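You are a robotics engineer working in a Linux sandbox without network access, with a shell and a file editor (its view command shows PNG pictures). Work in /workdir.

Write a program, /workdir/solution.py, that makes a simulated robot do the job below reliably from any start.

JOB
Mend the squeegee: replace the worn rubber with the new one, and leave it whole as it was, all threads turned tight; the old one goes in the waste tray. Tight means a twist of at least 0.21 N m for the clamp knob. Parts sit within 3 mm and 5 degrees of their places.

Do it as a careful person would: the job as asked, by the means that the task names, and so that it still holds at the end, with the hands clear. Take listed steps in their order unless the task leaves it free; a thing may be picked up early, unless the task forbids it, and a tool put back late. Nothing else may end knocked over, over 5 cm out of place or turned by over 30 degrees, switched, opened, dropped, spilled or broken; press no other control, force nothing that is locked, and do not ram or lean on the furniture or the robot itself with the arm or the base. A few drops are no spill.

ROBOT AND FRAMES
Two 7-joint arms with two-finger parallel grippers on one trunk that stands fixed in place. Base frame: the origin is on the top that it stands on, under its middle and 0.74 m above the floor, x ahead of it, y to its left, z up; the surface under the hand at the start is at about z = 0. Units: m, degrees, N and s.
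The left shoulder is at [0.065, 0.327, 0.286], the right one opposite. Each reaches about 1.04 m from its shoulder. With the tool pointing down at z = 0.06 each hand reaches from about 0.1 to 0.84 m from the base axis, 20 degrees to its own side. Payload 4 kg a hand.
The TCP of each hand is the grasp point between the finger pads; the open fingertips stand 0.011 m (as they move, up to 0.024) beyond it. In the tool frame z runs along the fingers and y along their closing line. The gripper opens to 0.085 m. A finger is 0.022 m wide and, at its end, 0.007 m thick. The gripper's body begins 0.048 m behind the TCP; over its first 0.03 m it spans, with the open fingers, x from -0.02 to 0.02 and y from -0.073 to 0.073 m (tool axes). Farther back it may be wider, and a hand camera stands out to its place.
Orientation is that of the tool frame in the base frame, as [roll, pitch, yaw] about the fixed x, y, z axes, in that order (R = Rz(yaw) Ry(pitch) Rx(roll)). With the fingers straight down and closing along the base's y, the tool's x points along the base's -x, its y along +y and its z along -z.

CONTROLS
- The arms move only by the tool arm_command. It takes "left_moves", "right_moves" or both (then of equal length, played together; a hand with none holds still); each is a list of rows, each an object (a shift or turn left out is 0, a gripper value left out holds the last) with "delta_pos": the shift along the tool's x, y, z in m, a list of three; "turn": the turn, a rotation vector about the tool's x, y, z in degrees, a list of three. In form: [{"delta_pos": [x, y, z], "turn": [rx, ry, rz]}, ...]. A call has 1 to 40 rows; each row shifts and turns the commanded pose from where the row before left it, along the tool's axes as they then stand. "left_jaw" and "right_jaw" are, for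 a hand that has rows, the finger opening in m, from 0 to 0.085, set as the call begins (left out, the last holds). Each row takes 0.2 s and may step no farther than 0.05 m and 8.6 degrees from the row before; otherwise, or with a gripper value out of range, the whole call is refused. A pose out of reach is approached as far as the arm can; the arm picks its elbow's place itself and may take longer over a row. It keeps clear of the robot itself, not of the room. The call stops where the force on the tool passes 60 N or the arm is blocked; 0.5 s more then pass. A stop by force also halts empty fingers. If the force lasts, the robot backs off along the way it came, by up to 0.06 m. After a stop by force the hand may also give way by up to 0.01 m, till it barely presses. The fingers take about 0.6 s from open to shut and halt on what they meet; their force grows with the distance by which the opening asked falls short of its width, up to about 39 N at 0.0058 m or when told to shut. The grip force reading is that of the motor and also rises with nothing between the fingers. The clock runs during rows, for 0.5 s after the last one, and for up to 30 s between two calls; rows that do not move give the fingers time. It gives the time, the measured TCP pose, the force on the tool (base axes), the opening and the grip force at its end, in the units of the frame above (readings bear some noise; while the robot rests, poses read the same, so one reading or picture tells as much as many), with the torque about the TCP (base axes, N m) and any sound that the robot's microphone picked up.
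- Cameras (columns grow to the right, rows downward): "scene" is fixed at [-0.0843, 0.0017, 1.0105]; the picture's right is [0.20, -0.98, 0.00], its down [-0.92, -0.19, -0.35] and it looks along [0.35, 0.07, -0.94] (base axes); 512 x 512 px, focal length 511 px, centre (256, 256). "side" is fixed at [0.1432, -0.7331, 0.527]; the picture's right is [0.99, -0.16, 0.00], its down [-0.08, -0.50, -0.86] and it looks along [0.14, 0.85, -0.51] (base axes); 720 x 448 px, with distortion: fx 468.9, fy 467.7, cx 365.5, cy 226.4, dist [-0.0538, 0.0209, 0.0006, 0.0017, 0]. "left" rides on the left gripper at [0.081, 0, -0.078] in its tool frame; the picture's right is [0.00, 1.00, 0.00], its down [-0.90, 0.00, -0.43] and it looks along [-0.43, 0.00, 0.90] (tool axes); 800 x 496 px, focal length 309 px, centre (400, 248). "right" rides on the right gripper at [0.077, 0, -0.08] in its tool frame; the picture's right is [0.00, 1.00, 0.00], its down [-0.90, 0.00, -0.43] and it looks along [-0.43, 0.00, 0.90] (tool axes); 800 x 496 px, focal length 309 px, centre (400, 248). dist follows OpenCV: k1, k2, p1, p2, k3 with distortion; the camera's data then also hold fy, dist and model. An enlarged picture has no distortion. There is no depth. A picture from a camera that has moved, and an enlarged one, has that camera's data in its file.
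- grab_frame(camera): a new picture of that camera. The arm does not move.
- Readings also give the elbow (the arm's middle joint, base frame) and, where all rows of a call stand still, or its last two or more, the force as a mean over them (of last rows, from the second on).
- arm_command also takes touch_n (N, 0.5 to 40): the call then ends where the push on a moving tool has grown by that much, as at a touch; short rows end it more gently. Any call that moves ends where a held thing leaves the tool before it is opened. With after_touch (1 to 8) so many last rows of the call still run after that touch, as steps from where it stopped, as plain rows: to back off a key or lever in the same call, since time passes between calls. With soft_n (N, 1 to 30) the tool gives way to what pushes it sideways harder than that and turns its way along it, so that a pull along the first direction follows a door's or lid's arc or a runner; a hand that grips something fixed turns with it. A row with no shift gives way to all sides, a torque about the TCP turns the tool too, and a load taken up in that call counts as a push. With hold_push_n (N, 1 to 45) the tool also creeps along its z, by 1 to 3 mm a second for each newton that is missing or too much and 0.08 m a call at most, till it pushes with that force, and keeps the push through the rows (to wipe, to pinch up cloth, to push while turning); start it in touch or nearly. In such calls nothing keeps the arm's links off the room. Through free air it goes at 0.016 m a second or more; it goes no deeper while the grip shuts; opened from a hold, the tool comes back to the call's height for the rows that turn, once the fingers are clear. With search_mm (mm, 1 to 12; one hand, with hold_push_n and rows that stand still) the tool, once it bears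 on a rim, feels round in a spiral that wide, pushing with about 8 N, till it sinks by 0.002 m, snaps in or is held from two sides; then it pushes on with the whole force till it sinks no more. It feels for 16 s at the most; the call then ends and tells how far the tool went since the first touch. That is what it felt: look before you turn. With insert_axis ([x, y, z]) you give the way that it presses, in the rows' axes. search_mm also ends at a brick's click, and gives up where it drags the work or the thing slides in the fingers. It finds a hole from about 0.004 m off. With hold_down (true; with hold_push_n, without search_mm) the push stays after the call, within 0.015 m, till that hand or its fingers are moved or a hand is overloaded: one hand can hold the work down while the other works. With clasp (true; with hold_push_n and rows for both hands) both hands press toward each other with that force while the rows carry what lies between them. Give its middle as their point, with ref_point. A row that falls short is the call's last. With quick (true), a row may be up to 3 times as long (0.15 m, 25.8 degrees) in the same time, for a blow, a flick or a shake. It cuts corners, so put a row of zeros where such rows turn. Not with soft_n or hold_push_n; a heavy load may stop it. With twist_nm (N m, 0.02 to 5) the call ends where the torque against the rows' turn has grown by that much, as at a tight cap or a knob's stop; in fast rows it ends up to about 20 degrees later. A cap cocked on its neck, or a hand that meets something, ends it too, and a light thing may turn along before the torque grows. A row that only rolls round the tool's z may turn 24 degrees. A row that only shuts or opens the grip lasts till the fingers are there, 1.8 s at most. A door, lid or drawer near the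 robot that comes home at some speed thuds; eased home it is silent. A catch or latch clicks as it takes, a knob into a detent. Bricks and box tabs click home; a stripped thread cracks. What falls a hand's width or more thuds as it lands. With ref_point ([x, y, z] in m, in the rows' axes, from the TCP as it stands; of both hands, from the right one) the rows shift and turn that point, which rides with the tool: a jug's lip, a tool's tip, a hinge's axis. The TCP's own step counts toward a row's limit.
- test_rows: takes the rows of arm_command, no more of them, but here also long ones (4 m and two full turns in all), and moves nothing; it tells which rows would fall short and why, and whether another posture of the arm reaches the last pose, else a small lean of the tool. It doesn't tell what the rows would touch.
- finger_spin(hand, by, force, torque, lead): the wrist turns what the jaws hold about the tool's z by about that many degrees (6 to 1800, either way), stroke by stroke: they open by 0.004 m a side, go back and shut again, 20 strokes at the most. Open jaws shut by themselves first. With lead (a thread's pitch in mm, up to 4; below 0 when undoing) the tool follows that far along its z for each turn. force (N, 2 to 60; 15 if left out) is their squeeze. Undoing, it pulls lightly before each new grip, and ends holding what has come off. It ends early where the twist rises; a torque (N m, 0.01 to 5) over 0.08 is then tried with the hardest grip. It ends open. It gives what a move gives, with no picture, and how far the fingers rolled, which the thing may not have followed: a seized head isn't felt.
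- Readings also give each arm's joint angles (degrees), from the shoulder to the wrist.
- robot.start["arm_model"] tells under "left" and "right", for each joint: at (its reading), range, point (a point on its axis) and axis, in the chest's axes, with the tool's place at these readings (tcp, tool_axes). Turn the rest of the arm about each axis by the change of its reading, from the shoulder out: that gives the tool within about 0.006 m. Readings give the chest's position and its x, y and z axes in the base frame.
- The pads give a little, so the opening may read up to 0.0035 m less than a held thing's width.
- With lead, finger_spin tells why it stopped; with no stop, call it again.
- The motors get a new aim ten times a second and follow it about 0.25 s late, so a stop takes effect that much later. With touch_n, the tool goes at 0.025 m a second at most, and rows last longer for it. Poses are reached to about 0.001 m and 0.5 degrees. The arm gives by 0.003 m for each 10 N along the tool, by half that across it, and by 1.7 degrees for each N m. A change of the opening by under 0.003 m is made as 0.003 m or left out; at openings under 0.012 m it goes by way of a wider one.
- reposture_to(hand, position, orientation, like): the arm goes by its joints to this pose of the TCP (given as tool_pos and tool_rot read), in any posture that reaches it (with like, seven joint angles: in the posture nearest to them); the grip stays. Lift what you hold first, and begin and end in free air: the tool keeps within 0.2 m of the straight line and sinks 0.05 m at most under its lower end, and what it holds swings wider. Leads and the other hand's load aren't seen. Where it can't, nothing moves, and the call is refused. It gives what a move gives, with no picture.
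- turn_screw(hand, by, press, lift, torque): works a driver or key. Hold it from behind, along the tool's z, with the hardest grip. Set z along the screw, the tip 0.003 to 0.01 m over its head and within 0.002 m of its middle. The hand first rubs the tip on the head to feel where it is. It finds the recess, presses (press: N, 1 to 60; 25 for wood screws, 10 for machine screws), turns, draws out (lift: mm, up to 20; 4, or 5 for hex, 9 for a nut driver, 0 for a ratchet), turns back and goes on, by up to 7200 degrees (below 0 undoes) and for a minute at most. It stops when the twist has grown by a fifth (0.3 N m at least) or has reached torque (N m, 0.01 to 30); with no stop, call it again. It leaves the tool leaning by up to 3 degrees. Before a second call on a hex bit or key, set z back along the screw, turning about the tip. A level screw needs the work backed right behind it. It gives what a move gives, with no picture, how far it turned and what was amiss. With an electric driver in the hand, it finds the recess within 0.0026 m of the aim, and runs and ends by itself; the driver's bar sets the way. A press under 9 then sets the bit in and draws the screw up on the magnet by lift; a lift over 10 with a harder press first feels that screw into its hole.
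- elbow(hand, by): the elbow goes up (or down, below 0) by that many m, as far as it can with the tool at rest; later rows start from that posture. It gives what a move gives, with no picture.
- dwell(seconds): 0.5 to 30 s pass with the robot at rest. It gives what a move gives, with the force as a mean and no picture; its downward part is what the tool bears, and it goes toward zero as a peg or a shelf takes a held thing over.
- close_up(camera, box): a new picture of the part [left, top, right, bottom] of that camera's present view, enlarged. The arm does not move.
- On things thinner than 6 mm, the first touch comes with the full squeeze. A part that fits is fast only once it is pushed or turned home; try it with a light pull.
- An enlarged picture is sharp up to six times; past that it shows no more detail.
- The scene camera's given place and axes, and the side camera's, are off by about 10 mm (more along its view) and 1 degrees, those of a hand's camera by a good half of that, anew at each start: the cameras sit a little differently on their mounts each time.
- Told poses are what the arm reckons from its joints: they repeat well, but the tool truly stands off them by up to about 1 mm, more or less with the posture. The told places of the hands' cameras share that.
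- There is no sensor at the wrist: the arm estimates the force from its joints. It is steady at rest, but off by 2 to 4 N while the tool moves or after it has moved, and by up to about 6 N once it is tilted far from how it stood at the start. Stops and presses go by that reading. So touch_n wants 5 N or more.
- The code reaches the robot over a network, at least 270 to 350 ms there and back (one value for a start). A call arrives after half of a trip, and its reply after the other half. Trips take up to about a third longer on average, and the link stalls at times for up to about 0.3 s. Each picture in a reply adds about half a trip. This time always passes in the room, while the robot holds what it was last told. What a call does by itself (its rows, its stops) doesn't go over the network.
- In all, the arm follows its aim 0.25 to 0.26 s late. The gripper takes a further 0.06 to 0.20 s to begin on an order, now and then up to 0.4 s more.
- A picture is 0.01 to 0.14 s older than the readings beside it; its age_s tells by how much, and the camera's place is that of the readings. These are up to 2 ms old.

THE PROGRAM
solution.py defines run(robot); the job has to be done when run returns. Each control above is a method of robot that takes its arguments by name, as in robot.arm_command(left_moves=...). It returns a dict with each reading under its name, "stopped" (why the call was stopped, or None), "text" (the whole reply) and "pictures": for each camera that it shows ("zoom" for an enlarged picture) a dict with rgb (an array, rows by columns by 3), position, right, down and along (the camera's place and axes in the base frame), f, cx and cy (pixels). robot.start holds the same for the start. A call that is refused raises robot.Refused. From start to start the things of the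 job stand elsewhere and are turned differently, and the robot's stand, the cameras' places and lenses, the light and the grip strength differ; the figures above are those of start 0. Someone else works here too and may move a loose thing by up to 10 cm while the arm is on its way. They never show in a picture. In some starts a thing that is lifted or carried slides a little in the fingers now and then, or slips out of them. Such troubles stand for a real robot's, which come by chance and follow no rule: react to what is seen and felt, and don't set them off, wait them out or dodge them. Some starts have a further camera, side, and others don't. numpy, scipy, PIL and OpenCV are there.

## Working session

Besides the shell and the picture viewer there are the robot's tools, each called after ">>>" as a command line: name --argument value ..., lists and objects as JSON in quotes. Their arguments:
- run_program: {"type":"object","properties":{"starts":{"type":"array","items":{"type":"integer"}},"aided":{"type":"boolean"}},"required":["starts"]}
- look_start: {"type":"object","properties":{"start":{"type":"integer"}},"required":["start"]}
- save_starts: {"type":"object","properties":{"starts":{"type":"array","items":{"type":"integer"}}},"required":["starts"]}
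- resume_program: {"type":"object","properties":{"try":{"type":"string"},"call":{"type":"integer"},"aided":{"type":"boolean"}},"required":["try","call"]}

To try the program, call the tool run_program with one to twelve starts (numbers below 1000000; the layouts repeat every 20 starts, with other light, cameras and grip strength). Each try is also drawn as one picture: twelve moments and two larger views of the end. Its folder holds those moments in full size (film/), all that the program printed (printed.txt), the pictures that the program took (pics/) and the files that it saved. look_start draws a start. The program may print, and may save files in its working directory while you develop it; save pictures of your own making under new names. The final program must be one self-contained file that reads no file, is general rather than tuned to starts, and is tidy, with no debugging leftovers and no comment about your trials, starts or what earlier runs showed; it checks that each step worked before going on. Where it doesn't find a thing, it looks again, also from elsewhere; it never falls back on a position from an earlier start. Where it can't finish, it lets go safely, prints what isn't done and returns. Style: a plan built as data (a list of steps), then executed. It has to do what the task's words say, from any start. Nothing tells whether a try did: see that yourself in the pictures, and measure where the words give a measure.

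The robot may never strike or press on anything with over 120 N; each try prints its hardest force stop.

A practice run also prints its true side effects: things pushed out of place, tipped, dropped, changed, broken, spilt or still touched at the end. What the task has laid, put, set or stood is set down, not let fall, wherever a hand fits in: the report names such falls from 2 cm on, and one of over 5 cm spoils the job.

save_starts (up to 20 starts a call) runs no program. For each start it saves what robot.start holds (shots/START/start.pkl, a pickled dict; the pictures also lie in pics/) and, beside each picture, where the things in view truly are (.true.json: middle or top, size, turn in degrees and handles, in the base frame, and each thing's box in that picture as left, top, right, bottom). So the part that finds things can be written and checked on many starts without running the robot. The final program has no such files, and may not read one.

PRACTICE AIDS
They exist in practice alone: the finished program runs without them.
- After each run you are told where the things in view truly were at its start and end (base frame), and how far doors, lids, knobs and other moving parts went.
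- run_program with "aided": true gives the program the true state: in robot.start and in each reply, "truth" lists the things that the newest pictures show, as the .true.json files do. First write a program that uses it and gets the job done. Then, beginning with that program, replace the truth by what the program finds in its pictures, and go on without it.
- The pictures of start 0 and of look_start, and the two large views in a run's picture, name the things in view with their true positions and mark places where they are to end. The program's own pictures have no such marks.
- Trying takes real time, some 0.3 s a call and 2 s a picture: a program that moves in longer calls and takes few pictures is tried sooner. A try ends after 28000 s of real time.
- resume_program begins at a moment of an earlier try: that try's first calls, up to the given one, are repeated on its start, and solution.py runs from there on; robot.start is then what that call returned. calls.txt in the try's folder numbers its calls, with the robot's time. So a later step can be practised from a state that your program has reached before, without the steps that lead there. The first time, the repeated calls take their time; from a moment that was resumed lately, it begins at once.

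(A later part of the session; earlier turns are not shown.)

```bash
cd /workdir && cat src/c_motion.py
```

```text
# ---------------------------------------------------------------------------------------- moving

SHOULDER, WRIST_LENGTH = np.array([0.065, 0.327, 0.286]), 0.3095
PERCH_RADIUS, PERCH_Z, TRAVEL_Z = 0.33, 0.36, 0.11
POSTURE = 5, 0, 90, 0, 85, 60  # the joints after the first, at a perch
STROKE = 120
STILL = {"delta_pos": [0.0, 0.0, 0.0]}
FLIP = np.diag([-1.0, 1.0, -1.0])  # between the robot's tool axes and those of a Place

# Outer points of the hand's camera, the gripper's body and the wrist.
GRIPPER = np.array([(x, side * y, z) for side in (-1, 1) for x, y, z in (
    (-0.1, 0.025, 0.06), (-0.02, 0.073, 0.048), (0.02, 0.073, 0.048), (0.038, 0.02, 0.085),
    (0.045, 0.03, 0.2), (0.045, 0.03, 0.35))])


class Hand:
    """One arm with its gripper and camera. Every move starts from the measured pose."""

    def __init__(self, robot, name):
        self.robot, self.name = robot, name
        self.side = 1 if name == "left" else -1
        self.shoulder = SHOULDER * [1, self.side, 1]
        self.pose = Place(None, 360.0 * self.side * (robot.start[f"{name}_joint angles"][6] < 0))
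        self.correction, self.offset = np.zeros(6), np.zeros(3)
        self.perched = False
        self.idle_twists = [0.0]
        self.read(robot.start)
        view = View(robot.start["pictures"][name])
        self.lens = view.focal, np.array(view.rgb.shape[1::-1])
        self.mount = self.pose.local(view.eye), self.pose.axes.T @ view.axes

    def read(self, reply):
        """Note the readings of a reply; returns why its call was stopped, if it was."""
        axes = Rotation.from_euler("xyz", reply[f"{self.name}_tool_rot"], degrees=True).as_matrix()
        self.pose = Place.of(reply[f"{self.name}_tool_pos"] - self.offset, axes @ FLIP, self.pose.yaw)
        self.opening = reply[f"{self.name}_grip_width"]
        self.twist = reply[f"{self.name}_ft_torque"][2]
        return reply.get("stopped")

    def look(self, around=None, margin=0.03):
        """A view from this hand's camera, enlarged round some points if they are given."""
        self.read(self.robot.dwell(seconds=0.5))
        if around is None:
            picture = self.robot.grab_frame(camera=self.name)["pictures"][self.name]
        else:
            picture = self.robot.close_up(camera=self.name, box=self.box(around, margin))["pictures"]["zoom"]
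        # The camera is placed by the arm's reading at rest, so that what it sees is what the hand meets.
        view = View({**picture, "position": self.pose.point(*self.mount[0])}, self.correction)
        view.tool = self.pose, self.opening
        return view

    def box(self, points, margin):
        """The part of the picture that holds these points and a margin round them."""
        focal, size = self.lens
        seen = (self.pose.local(np.atleast_2d(points)) - self.mount[0]) @ self.mount[1]
        seen = Rotation.from_rotvec(-self.correction[:3]).apply(seen - self.correction[3:])
        depth = np.maximum(seen[:, 2:], 0.05)
        pixels = np.clip(size / 2 + focal * seen[:, :2] / depth, 42, size - 42)
        border = np.maximum(focal * margin / depth, 42)
        corners = np.r_[np.maximum((pixels - border).min(axis=0), 0), np.minimum((pixels + border).max(axis=0), size)]
        return [int(value) for value in corners]

    def bearing(self, point):
        return heading(point - self.shoulder)

    def strain(self, pose):
        """How awkward a pose is for this arm; infinite where it is surely out of reach."""
        wrist = pose.point(0, 0, WRIST_LENGTH)
        stretch = np.linalg.norm(wrist - self.shoulder)
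        wind = self.side * (pose.yaw - self.bearing(wrist)) - 180
        if not (0.245 < stretch < 0.73 and -190 < wind < 160):
            return np.inf
        return (max(0.3 - stretch, stretch - 0.68, 0) / 0.02) ** 2 + (max(-135 - wind, wind - 80, 0) / 25) ** 2

    def perch(self, bearing):
        """A pose high over everything, on a circle round the shoulder."""
        return Place(at(self.shoulder + PERCH_RADIUS * unit(bearing), PERCH_Z), bearing + self.side * 120)

    def arc(self, first, last):
        return [self.perch(bearing) for bearing in np.linspace(first, last, int(abs(last - first) / 40) + 2)]

    def route(self, start, goal, perched):
        """The poses on the way to a goal: up, across and down."""
        if perched:
            return self.arc(self.bearing(start.p), self.bearing(goal.p)) + [goal.raised(TRAVEL_Z), goal]
        if goal._replace(p=at(goal.p, start.p[2])).near(start, 0.008, 8):
            return [goal]
        return [start.raised(TRAVEL_Z), goal.raised(TRAVEL_Z), goal]

    def rows(self, poses, step, turn=7.5):
        way = [self.pose]
        for pose in poses:
            way += way[-1].way_to(pose, step, turn)
        return [{"delta_pos": (FLIP @ old.local(new.p)).tolist(),
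                 "turn": (FLIP @ Rotation.from_matrix(old.axes.T @ new.axes).as_rotvec(degrees=True)).tolist()}
                for old, new in zip(way, way[1:])]

    def can_reach(self, goals):
        """Whether the arm can visit these poses one after the other."""
        poses = [self.pose]
        for goal in goals:
            poses += self.route(poses[-1], goal, self.perched and len(poses) == 1)
        poses = [pose for last, pose in zip(poses, poses[1:]) if not pose.near(last, 0.002, 1)]
        try:
            reply = self.robot.test_rows(**{f"{self.name}_moves": self.rows(poses, 1.0, 90) or [STILL]})
        except self.robot.Refused:
            return False
        return "fall short" not in reply["text"]

    def play(self, rows, jaw=None, **options):
        """Run rows; returns why they were stopped, if they were."""
        options[f"{self.name}_moves"] = rows
        if jaw is not None:
            options[f"{self.name}_jaw"] = jaw
        stopped = self.read(self.robot.arm_command(**options))
        if stopped and "left the tool" in stopped:
            self.opening = 0.0
            raise Trouble("what the hand held has slipped out")
        return stopped

    def play_through(self, rows, jaw=None):
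        """Run rows that nothing should stop, in calls that turn by less than half a turn."""
        for first in range(0, len(rows), 22):
            stopped = self.play(rows[first:first + 22], None if first else jaw)
            if stopped:
                raise Trouble(stopped)

    def move(self, *poses, step=0.04, rests=1, jaw=None):
        self.play_through(self.rows(poses, step) + [STILL] * rests, jaw)
        if not self.pose.near(poses[-1], 0.015, 5):
            raise Trouble(f"the {self.name} hand fell short of its goal")

    def settle(self, pose):
        """Move to a pose as exactly as the arm can."""
        for _ in range(2):
            if not self.pose.near(pose, 0.0005, 0.4):
                self.move(pose, step=0.02, rests=3)

    def travel(self, goal, jaw=None):
        poses, self.perched = self.route(self.pose, goal, self.perched), False
        for pose in poses:
            if not self.pose.near(pose, 0.004, 1):
                self.move(pose, jaw=jaw)
        if jaw is not None and abs(self.opening - jaw) > 0.003:
            self.set_jaw(jaw)

    def straighten(self):
        """From high over the bench, take the nearest perch with the elbow up and the wrist unwound."""
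        bearing = self.bearing(self.pose.p)
        pose = self.perch(bearing)
        reply = self.robot.reposture_to(hand=self.name, position=pose.p.tolist(), like=[-self.side * bearing, *POSTURE],
                                        orientation=[180, 0, wrap(pose.yaw + 180)])
        self.pose, self.perched = pose, True
        self.read(reply)

    def retire(self, bearing):
        """Go up and out of the way."""
        poses = [] if self.perched else [self.pose.raised(TRAVEL_Z)]
        for pose in poses + self.arc(self.bearing(self.pose.p), bearing):
            if not self.pose.near(pose, 0.01, 3):
                self.play_through(self.rows([pose], 0.045) + [STILL])
        self.perched = True

    def lower(self, pose, force, step):
        """Go down to a pose till something bears; returns the distance that is left."""
        left = np.linalg.norm(self.pose.p - pose.p)
        for _ in range(4):
            self.play(self.rows([pose], step)[:40], touch_n=force)
            before, left = left, np.linalg.norm(self.pose.p - pose.p)
            if left < 0.006 or before - left < 0.001:
                break
        return left

    def set_jaw(self, opening):
        self.play([STILL], opening)

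    def roll(self, angle, jaw=None, rise=0.0):
        """Turn about the tool's axis; a positive angle undoes a thread."""
        count = int(abs(angle) / 24.001) + 1
        rows = [{"delta_pos": [0.0, 0.0, -rise / count], "turn": [0.0, 0.0, -angle / count]}] * count
        self.play_through([STILL] * (jaw is not None) + rows, jaw)

    def stroke(self, angle):
        """Shut on a knob, turn it along its thread, open and go back; returns the twist that was felt."""
        self.roll(angle, 0.0, THREAD_PITCH * angle / 360)
        twist, width = self.twist, self.opening
        self.roll(-angle, KNOB_GRIP.opening - 0.004)
        if abs(width - KNOB_GRIP.width) > 0.005:
            raise Trouble("the fingers missed the knob")
        return twist
```

```bash
cd /workdir && cat src/d_job.py
```

```text
# ------------------------------------------------------------------------------------ handling

HOVER, LOOK_Z, CLEARANCE = 0.055, 0.18, 0.01
NUDGES = 0.0015 * np.array([(0, 0), (0, 0), (1, 0), (-1, 0), (0, 1), (0, -1)])

Transfer = namedtuple("Transfer", "cost hand tilt take put goal")


class Part:
    """A loose slab: where it was last seen and, while it is held, where it sits in the tool.

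    It is askew unless it is known to lie flat, with its top at one of its usual levels.
    """

    def __init__(self, shape, grip=None, seats=()):
        self.name, self.shape, self.grip, self.seats = shape.name, shape, grip, seats
        self.place = self.in_tool = None
        self.askew = False
        self.body = np.array(list(product(np.linspace(-0.5, 0.5, int(shape.length / 0.012) + 2) * shape.length,
                                          np.linspace(-0.5, 0.5, 5) * shape.width, (0, -shape.thickness))))

    def levels(self):
        return self.shape.thickness, *self.seats

    def level_of(self, place):
        """The usual level at which it lies flat if it is at this place, or None."""
        level = min(self.levels(), key=lambda level: abs(level - place.p[2]))
        highest = place.points(self.body)[:, 2].max()
        return level if level - 0.006 < place.p[2] and highest < level + 0.0035 + self.shape.fray / 2 else None

    def boxes(self):
        points = self.place.points(self.body)
        top = Place(at(points.mean(axis=0), points[:, 2].max()), self.place.yaw)
        block = [Box(top.backed(BLOCK.thickness), BLOCK.length, BLOCK.width)] if self.shape is BAR else []
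        return [Box(top, self.shape.length, self.shape.width)] + block

    def tilts(self):
        """The tilts of the tool with which it may be taken and put down."""
        return [(tilt, tilt) for tilt in (0, 10, 20, 28, 35)]

    def yaws(self, place):
        return wrap(place.yaw, 180) + np.arange(-360, 361, 180)

    def grasp(self, place, yaw, tilt):
        """The tool's pose that holds it at a place."""
        place, lean = place.headed(yaw), np.radians(tilt)
        rise = fingertip(self.grip.width) * np.cos(lean) + 0.011 * np.sin(lean) - self.grip.depth
        return place._replace(p=place.point(-self.grip.aside, 0, rise), pitch=place.pitch + tilt)

    def tips(self, opening):
        """The outer corners of the fingertips, in the tool's frame."""
        half = opening / 2 + 0.007
        return np.array(list(product((-0.011, 0.011), (-half, half), (-fingertip(self.grip.width),))))

    def aim(self, pose, goal):
        """The tool's pose, near this one, that brings it to a goal as it sits in the fingers."""
        return goal.headed(pose.yaw + self.in_tool.yaw).carrying(self.in_tool.inverse())

    def is_in(self, hand):
        return abs(hand.opening - self.grip.width) < 0.005

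    def lies_at(self, goal):
        turn = wrap(self.place.yaw - goal.yaw, 360 if self.shape is BAR else 180)
        return not self.askew and np.linalg.norm(self.place.p - goal.p) < 0.003 and abs(turn) < 3


class Knob(Part):
    """A clamp knob. It stands upright, or it has tumbled onto its side (pitch 90) or its head (180)."""

    def __init__(self, name, stud_x):
        super().__init__(KNOB, KNOB_GRIP)
        self.name, self.stud_x = name, stud_x
        self.wound = THREAD_ANGLE

    def top_on_stud(self):
        return np.interp(self.wound, (0, THREAD_ANGLE), (KNOB_LOOSE_TOP, KNOB_TOP))

    def wind(self, angle):
        self.wound = np.clip(self.wound + angle, 0, THREAD_ANGLE)
        self.place = Place(at(self.place.p, self.top_on_stud()), 0.0)

    def levels(self):
        return KNOB.thickness, self.top_on_stud()

    def tilts(self):
        """A tumbled knob is rolled over by about a quarter turn on its way."""
        return [(tilt, 65) for tilt in (-25, -15, -5)] if self.place.slope > 45 else [(0, 0)]

    def yaws(self, place):
        if 45 < place.slope < 135:
            return wrap(place.yaw + 180) + np.arange(-360, 361, 360)
        return np.arange(-400, 401, 20)

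    def grasp(self, place, yaw, tilt):
        yaw = place.headed(yaw).yaw if 45 < place.slope < 135 else yaw
        beyond = self.grip.depth - KNOB_HEAD / 2 if tilt == 0 else 0.003
        return Place(place.point(0, 0, -KNOB_HEAD / 2), yaw, tilt).backed(fingertip(self.grip.width) - beyond)

    def aim(self, pose, goal):
        return pose.shifted(goal.point(0, 0, -KNOB_HEAD / 2) - pose.carrying(self.in_tool).point(0, 0, -KNOB_HEAD / 2))

    def lies_at(self, goal):
        return not self.askew and np.linalg.norm(self.place.p - goal.p) < 0.0045


class Bench:
    """Two hands and what they know of the things on the bench: finding, reaching and carrying."""

    def __init__(self, robot):
        self.robot = robot
        self.both = [Hand(robot, "right"), Hand(robot, "left")]
        self.hands, self.hand, self.held = [], None, None
        self.holder = self.rest = self.scene = None
        self.scene_error = np.zeros(3)
        self.knobs = [Knob("first knob", -STUD_X), Knob("second knob", STUD_X)]
        self.bar = Part(BAR, BAR_GRIP, [BAR_TOP])
        self.worn = Part(WORN_RUBBER, RUBBER_GRIP, [SLOT_TOP, TRAY_FLOOR + WORN_RUBBER.thickness])
        self.new = Part(NEW_RUBBER, RUBBER_GRIP, [SLOT_TOP, REST.thickness + NEW_RUBBER.thickness])
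        self.tray = Part(TRAY)

    def on_holder(self, x, y, z):
        return Place(self.holder.point(x, y, z), self.holder.yaw)

    def on_stud(self, knob, z=None):
        return self.on_holder(knob.stud_x, STUD_Y, z or knob.top_on_stud())

    def boxes(self, but):
        """All that stands on the bench but for one part; the fixture's plate comes first."""
        boxes = [Box(self.on_holder(x, y, top), *size) for x, y, top, *size in FIXTURE_BOXES] + [self.rest]
        return boxes + [box for part in (*self.knobs, self.bar, self.worn, self.new, self.tray)
                        if part is not but for box in part.boxes()]

    def on_fixture(self, part):
        return self.boxes(part)[0].gap(part.place.p) == 0

    # Choosing

    def retire(self):
        """Take the working hand out of the way."""
        if self.hand:
            self.hand.retire(self.hand.side * 75)
        self.hand = None

    def use(self, hand):
        if hand is not self.hand:
            self.retire()
        self.hand = hand

    def choose(self, transfers, sweeps=(0, 0)):
        """Take up the easiest transfer whose poses its arm confirms; a sweep is a stroke at one of them."""
        ranked = sorted((t for t in transfers if np.isfinite(t.cost)), key=lambda t: t.cost + 1.5 * (t.hand is not self.hand))
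        for hand in dict.fromkeys(t.hand for t in ranked):
            self.use(hand)
            options = [t for t in ranked if t.hand is hand]
            while options:
                best = options[0]
                poses = [best.take, best.take.turned(sweeps[0]), best.put, best.put.turned(sweeps[1])]
                if hand.can_reach(poses):
                    return best
                bad = best.put if hand.can_reach(poses[:2]) else best.take
                options = [t for t in options if t.take is not bad and t.put is not bad]
        raise Trouble("no hand reaches there")

    def crowding(self, part, pose, boxes):
        """How near a grasp comes to other things, and to the leaflet behind the fixture."""
        body = pose.points(GRIPPER)
        if headroom(body, boxes, 0.008).min() < 0.004:
            return np.inf
        x, y, z = self.holder.local(body).T
        behind = np.max(y[(np.abs(x) < 0.2) & (z < 0.28)] - 0.085, initial=0)
        return (behind / 0.01) ** 2 + 6 * (headroom(pose.points(part.tips(part.grip.opening)), boxes, 0.003).min() < 0)

    def stances(self, hand, part, place, tilt, sweep=0):
        """The grasps of a part at a place, as (cost, pose)."""
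        found, boxes = [], self.boxes(part)
        for yaw in part.yaws(place):
            pose = part.grasp(place, yaw, tilt)
            poses = [pose.turned(angle) for angle in {0, sweep / 2, sweep}]
            strain = max(hand.strain(each) for each in poses + [pose.shifted(0.1 * UP)])
            if np.isfinite(strain):
                found.append((strain + max(self.crowding(part, each, boxes) for each in poses), pose))
        return found

    def plan_transfer(self, part, goals, sweeps=(0, 0)):
        """Choose the hand, the grasp and one of the goals, given as (cost, place)."""
        transfers = []
        for hand, (rank, (tilt, last_tilt)) in product(self.hands, enumerate(part.tilts())):
            takes = self.stances(hand, part, part.place, tilt, sweeps[0])
            for goal_cost, goal in goals if takes else ():
                for (first, take), (second, put) in product(takes, self.stances(hand, part, goal, last_tilt, sweeps[1])):
                    turn = put.yaw - take.yaw - sweeps[0]
                    if part.shape is not BAR or abs(wrap(turn - goal.yaw + part.place.yaw)) < 90:
                        way = rank + abs(turn) / 60 + abs(take.yaw - hand.pose.yaw) / 400
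                        transfers.append(Transfer(goal_cost + first + second + way, hand, tilt, take, put, goal))
        return self.choose(transfers, sweeps)

    def free_spots(self, part):
        """Clear places on the bench before the fixture, as (cost, place), the best first."""
        taken, feet = self.boxes(part), [at(hand.shoulder, 0) for hand in self.both]
        ground = ConvexHull(np.vstack([box.corners for box in taken] + feet)[:, :2]).equations
        taken += [Box(Place(foot, 0), 0.14, 0.14) for foot in feet] + [Box(Place(np.zeros(3), 0), 0.13, 0.1)]
        if part.shape is KNOB and self.on_fixture(self.bar):
            # Leave the bar its spot and the rubbers their ways.
            taken += [Box(spot, BAR.length, BAR.width) for _, spot in self.free_spots(self.bar)[:1]]
            slot = self.holder.point(0, SLOT_Y)
            taken += [Box(Place((slot + end) / 2, heading(end - slot)), apart(slot, end), NEW_RUBBER.width)
                      for end in (self.tray.place.p, self.new.place.p)]

        centres = lattice(self.on_holder(0, -0.19, 0), 0.3, 0.15, 0.01).reshape(-1, 3)
        points = centres[:, None] + Place(np.zeros(3), self.holder.yaw).points(part.body[::2])
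        room = np.min([box.gap(points).min(axis=1) for box in taken], axis=0)
        colours = np.log(self.scene.sample(points + self.scene_error) + 4)
        colours -= np.median(colours[room > 0], axis=(0, 1))
        clutter = ((np.ptp(colours, axis=-1) > 0.25) | (np.abs(colours[..., 1]) > 0.6)).mean(axis=1)
        elbow_room = np.min([np.linalg.norm(centres - foot, axis=1) for foot in [*feet, np.zeros(3)]], axis=0)
        costs = (np.linalg.norm(centres - self.holder.p, axis=1) / 0.15 + np.linalg.norm(centres - part.place.p, axis=1) / 0.15
                 + 3 * clutter + (np.maximum(0.04 - room, 0) / 0.02) ** 2 + (np.maximum(0.17 - elbow_room, 0) / 0.03) ** 2)
        costs[(centres[:, :2] @ ground[:, :2].T + ground[:, 2]).max(axis=1) > 0] = np.inf
        costs[room < (0.022 if part.shape is KNOB else 0.012)] = np.inf

        spots = []
        while np.isfinite(costs.min()) and len(spots) < 5:
            best = centres[costs.argmin()]
            spots.append((costs.min(), Place(at(best, part.shape.thickness), self.holder.yaw)))
            costs[np.linalg.norm(centres - best, axis=1) < 0.045] = np.inf
        return spots

    # Finding

    def look_at_scene(self):
        self.scene = View(self.robot.grab_frame(camera="scene")["pictures"]["scene"])
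        return self.scene

    def views_over(self, point):
        """Wide views of the hands' cameras from several sides of a point."""
        for hand in sorted(self.hands, key=lambda hand: hand is not self.hand):
            poses = [Place(at(point, 0.22), self.holder.yaw + turn) for turn in range(-450, 451, 90)]
            for pose in sorted(poses, key=lambda pose: abs(pose.yaw - hand.pose.yaw)):
                if hand.strain(pose) < 2 and self.holder.local(pose.p)[1] < 0.05:
                    self.use(hand)
                    if hand.can_reach([pose]):
                        hand.travel(pose, 0.085)
                        yield hand.look()

    def wide_views(self, near):
        """Views from over a point, of the whole scene and from before the fixture."""
        yield from self.views_over(near)
        self.retire()
        yield self.look_at_scene()
        yield from self.views_over(self.holder.point(0, -0.1))

    def spot(self, part, view, reach):
        """Note a part's rough place if a wide view shows it; returns whether it does."""
        last = part.place
        if part.shape is KNOB:
            tops = [ring for z in (KNOB.thickness, 0.05) for ring in find_rings(view, at(last.p, z), 0.16)]
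            tops += [head for head, _ in find_hubs(view, at(last.p, KNOB.thickness), 0.16)]
            found = [Place(top, 0.0) for top in tops if not self.is_other_knob(part, top, 0.025)]
        else:
            found = [place.headed(last.yaw) for place in rough_slabs(view, part.shape, last.p[2])]
        place = min(found, key=lambda place: apart(place.p, last.p), default=None)
        if place is None or apart(place.p, last.p) > reach:
            return False
        part.place, part.askew = place.shifted(-self.scene_error * (view is self.scene)), True
        return True

    def search(self, part, reach=0.25):
        """Find a part roughly, looking from one place after another."""
        if not any(self.spot(part, view, reach) for view in self.wide_views(part.place.p)):
            raise Trouble(f"the {part.name} was not found")

    def is_other_knob(self, knob, point, distance):
        return any(apart(other.place.p, point) < distance for other in self.knobs if other is not knob)

    def side_view(self, *around):
        """A second view from a little to one side, away from the back of the fixture."""
        pose = self.hand.pose
        aside = np.copysign(0.05, -pose.axes[:, 1] @ self.holder.axes[:, 1]) * at(pose.axes[:, 1], 0)
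        self.hand.move(pose.shifted(aside + 0.01 * UP), rests=2)
        view = self.hand.look(*around)
        self.hand.move(pose)
        return view

    def sight_knob(self, knob):
        """One view confirms a knob's place; if it has changed, a second one tells how it lies."""
        last = knob.place
        view = self.hand.look(last.p, 0.06)
        if knob.askew or not any(apart(ring, last.p) < 0.002 for ring in find_rings(view, last.p, 0.003)):
            found = find_knobs([view, self.side_view(last.p, 0.06)], last.p, 0.04)
            found = [place for place in found if not self.is_other_knob(knob, place.p, 0.018)]
            if not found:
                return False
            knob.place = min(found, key=lambda place: round(apart(place.p, last.p), 2))
        knob.askew = True
        for level in knob.levels():
            if knob.place.slope < 45 and abs(knob.place.p[2] - level) < 0.0035:
                for ring in find_rings(view, view.relevel(knob.place.p, level), 0.003)[:1]:
                    knob.place, knob.askew = Place(ring, 0.0), False
        return True

    def sight_slab(self, part):
        """One view will do for a slab that lies flat; if it seems not to, a second one decides."""
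        view = self.hand.look()
        place = find_slab(view, part.shape, part.place)
        if place is None:
            return self.spot(part, view, 0.15)
        if part.level_of(place) is None:
            place = fit_slab([view, self.side_view()], part.shape, place, FREE) or place
        level = part.level_of(place)
        part.place, part.askew = Place(view.relevel(place.p, level), place.yaw) if level else place, not level
        if part.shape is BAR:
            part.place = bar_heading(view, part.place)
        return True

    def sight(self, part):
        """Note the exact place of a part under the hand; returns whether it was seen."""
        return self.sight_knob(part) if part.shape is KNOB else self.sight_slab(part)

    def locate(self, part):
        """Bring a part's place up to date; it is a trouble if it lies far from where it was."""
        last, seen = part.place, self.sight(part)
        if not seen:
            self.search(part)
        if not seen or apart(part.place.p, last.p) > 0.035 or abs(part.place.slope - last.slope) > 45:
            raise Trouble(f"the {part.name} does not lie as expected")

    def measure_holder(self, yaw):
        """Bring the squeegee's frame up to date, from the tips of its bare studs."""
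        hand, tips = self.hand, []
        for knob in self.knobs:
            guess = self.on_stud(knob, STUD_TOP).p
            # One viewpoint serves for both, but a dull tip shows better from straight above.
            for point in (self.holder.point(0, STUD_Y) + 0.045 * unit(yaw), guess + 0.07 * unit(yaw), guess):
                pose = Place(at(point, LOOK_Z), yaw)
                if hand.can_reach([pose]):
                    hand.travel(pose, 0.085)
                    tip = find_stud(hand.look(guess, 0.012), guess)
                    if tip is not None:
                        tips.append(tip)
                        break
        if len(tips) == 2 and abs(apart(*tips) - 2 * STUD_X) < 0.0015:
            self.holder = holder_from(tips)

    # Taking, carrying and putting down

    def approach(self, part, transfer):
        """Open the fingers round a part, going by what the hand sees on its way."""
        hand, pose = self.hand, transfer.take
        for _ in range(4):
            hand.travel(pose.backed(HOVER), part.grip.opening)
            self.locate(part)
            last, pose = pose, part.grasp(part.place, pose.yaw, transfer.tilt)
            if pose.near(last, 0.006, 5):
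                break
        if part.askew:
            # Its height is less sure, so feel for what it lies on. The fingers lengthen as they shut.
            growth = fingertip(part.grip.width) - fingertip(part.grip.opening)
            hand.move(pose.backed(0.04))
            hand.lower(pose.backed(-0.003 - growth), 8, 0.004)
            hand.move(hand.pose.backed(0.001 + growth))
        else:
            hand.move(pose.backed(0.02), rests=2)
            if hand.lower(pose, 12, 0.005) > 0.003:
                raise Trouble(f"the fingers met something over the {part.name}")

    def seize(self, part):
        self.hand.set_jaw(0.0)
        if not part.is_in(self.hand):
            part.askew = True
            raise Trouble(f"the fingers missed the {part.name}")
        part.in_tool = self.hand.pose.inverse().carrying(part.place)
        if part.shape is not KNOB:
            part.in_tool = part.in_tool._replace(roll=0.0)
        self.held = part
        self.see_in_hand(part, hanging=False)

    def see_in_hand(self, part, hanging=True):
        """Measure anew where a held part sits in the fingers, in which it may have slid."""
        hand = self.hand
        if not part.is_in(hand):
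            raise Trouble(f"the {part.name} has slipped out")
        last, place = hand.pose.carrying(part.in_tool), None
        if part.shape is not KNOB:
            squeezed = part.shape if part.shape is BAR else part.shape._replace(width=hand.opening - 0.0005)
            place = fit_slab([hand.look()], squeezed, last, HELD)
        elif abs(hand.pose.pitch) < 3 and last.slope < 10:
            view = hand.look(last.p, 0.025)
            for ring in find_rings(view, last.p, 0.012)[:1]:
                # One view can't tell a knob that has sunk from one that is nearer the camera.
                eye, x = hand.pose.local(view.eye)[0], hand.pose.local(ring)[0]
                stretch = max((part.in_tool.p[0] - eye) / (x - eye), 1) if hanging else 1
                place = last._replace(p=view.eye + (ring - view.eye) * stretch)
        if place and np.linalg.norm(place.p - last.p) < 0.02:
            part.in_tool = hand.pose.inverse().carrying(place)

    def carry(self, part, put):
        """Lift a held part and take it over to a pose, low over what lies on the way."""
        hand, boxes = self.hand, self.boxes(part)
        way = [hand.pose] + hand.pose.way_to(put, 0.015, 6)
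        load = np.vstack([part.in_tool.points(part.body), part.tips(part.grip.width + 0.006), GRIPPER])
        heights = np.array([pose.p[2] + CLEARANCE - headroom(pose.points(load), boxes, 0.01).min() for pose in way])
        heights = np.minimum(np.maximum.accumulate(heights), np.maximum.accumulate(heights[::-1])[::-1])
        steps = np.arange(len(way))
        heights = (heights - 0.012 * np.abs(steps - steps[:, None])).max(axis=1)
        way = [pose._replace(p=at(pose.p, z)) for pose, z in zip(way, heights)]
        hand.move(way[0], step=0.008)
        hand.move(*way[1:], step=0.03)

    def set_down(self, part, put, goal):
        """Lower a held part till it bears; returns how far over its goal that was."""
        self.see_in_hand(part)
        pose = part.aim(put, goal)
        self.hand.settle(pose.raised(max(self.hand.pose.p[2], pose.p[2] + 0.005)))
        return self.hand.lower(pose.shifted(-0.004 * UP), 5, 0.002) - 0.004

    def insert(self, part, put, goal):
        """Set a held part into a seat that it only just fits, feeling round for it if it bears early."""
        hand, height = self.hand, self.hand.pose.p[2]
        for x, y in NUDGES:
            if self.set_down(part, put, goal._replace(p=goal.point(x, y))) > 0.002:
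                hand.play([STILL] * 3, hold_push_n=8, search_mm=3)
            if hand.pose.carrying(part.in_tool).p[2] < goal.p[2] + 0.0025:
                return
            hand.move(hand.pose.raised(height), step=0.006)
        raise Trouble(f"the {part.name} did not go into its seat")

    def release(self, part, goal):
        """Open the fingers, draw back and see where the part lies."""
        place = self.hand.pose.carrying(part.in_tool)
        part.place, part.askew = Place(at(place.p, goal.p[2]), place.yaw), False
        self.hand.set_jaw(part.grip.opening)
        self.held = None
        self.hand.move(self.hand.pose.backed(HOVER), step=0.02)
        self.locate(part)

    def lay(self, part, put, goal):
        """Carry a held part to a goal and leave it there."""
        self.carry(part, part.aim(put, goal))
        if self.set_down(part, put, goal) > 0.012:
            raise Trouble(f"something is in the way of the {part.name}")
        self.release(part, goal)

    def put_aside(self, part):
        """Lay a held part on a free spot, in whatever grasp it is held."""
        hand, pose = self.hand, self.hand.pose
        part.place = pose.carrying(part.in_tool)
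        puts = [(cost, part.aim(pose, spot), spot) for cost, spot in self.free_spots(part)]
        transfer = self.choose([Transfer(cost + hand.strain(put), hand, None, pose, put, spot) for cost, put, spot in puts])
        self.lay(part, transfer.put, transfer.goal)

    def let_go(self):
        """After a trouble: set down what is held, open the fingers, rise and see what has become of it."""
        if self.held and self.held.is_in(self.hand):
            try:
                self.put_aside(self.held)
            except Trouble:
                if self.held and self.held.is_in(self.hand):
                    self.hand.lower(self.hand.pose._replace(p=at(self.hand.pose.p, 0.02)), 5, 0.003)
        hand, part, self.held = self.hand, self.held, None
        if part:
            place = hand.pose.carrying(part.in_tool)
            part.place, part.askew = Place(at(place.p, part.shape.thickness), place.yaw), True
        if hand and not hand.perched:
            hand.set_jaw(part.grip.opening if part else min(hand.opening + 0.016, 0.085))
            hand.move(hand.pose.raised(TRAVEL_Z), step=0.02)
        if part and not self.sight(part):
            self.search(part)
```

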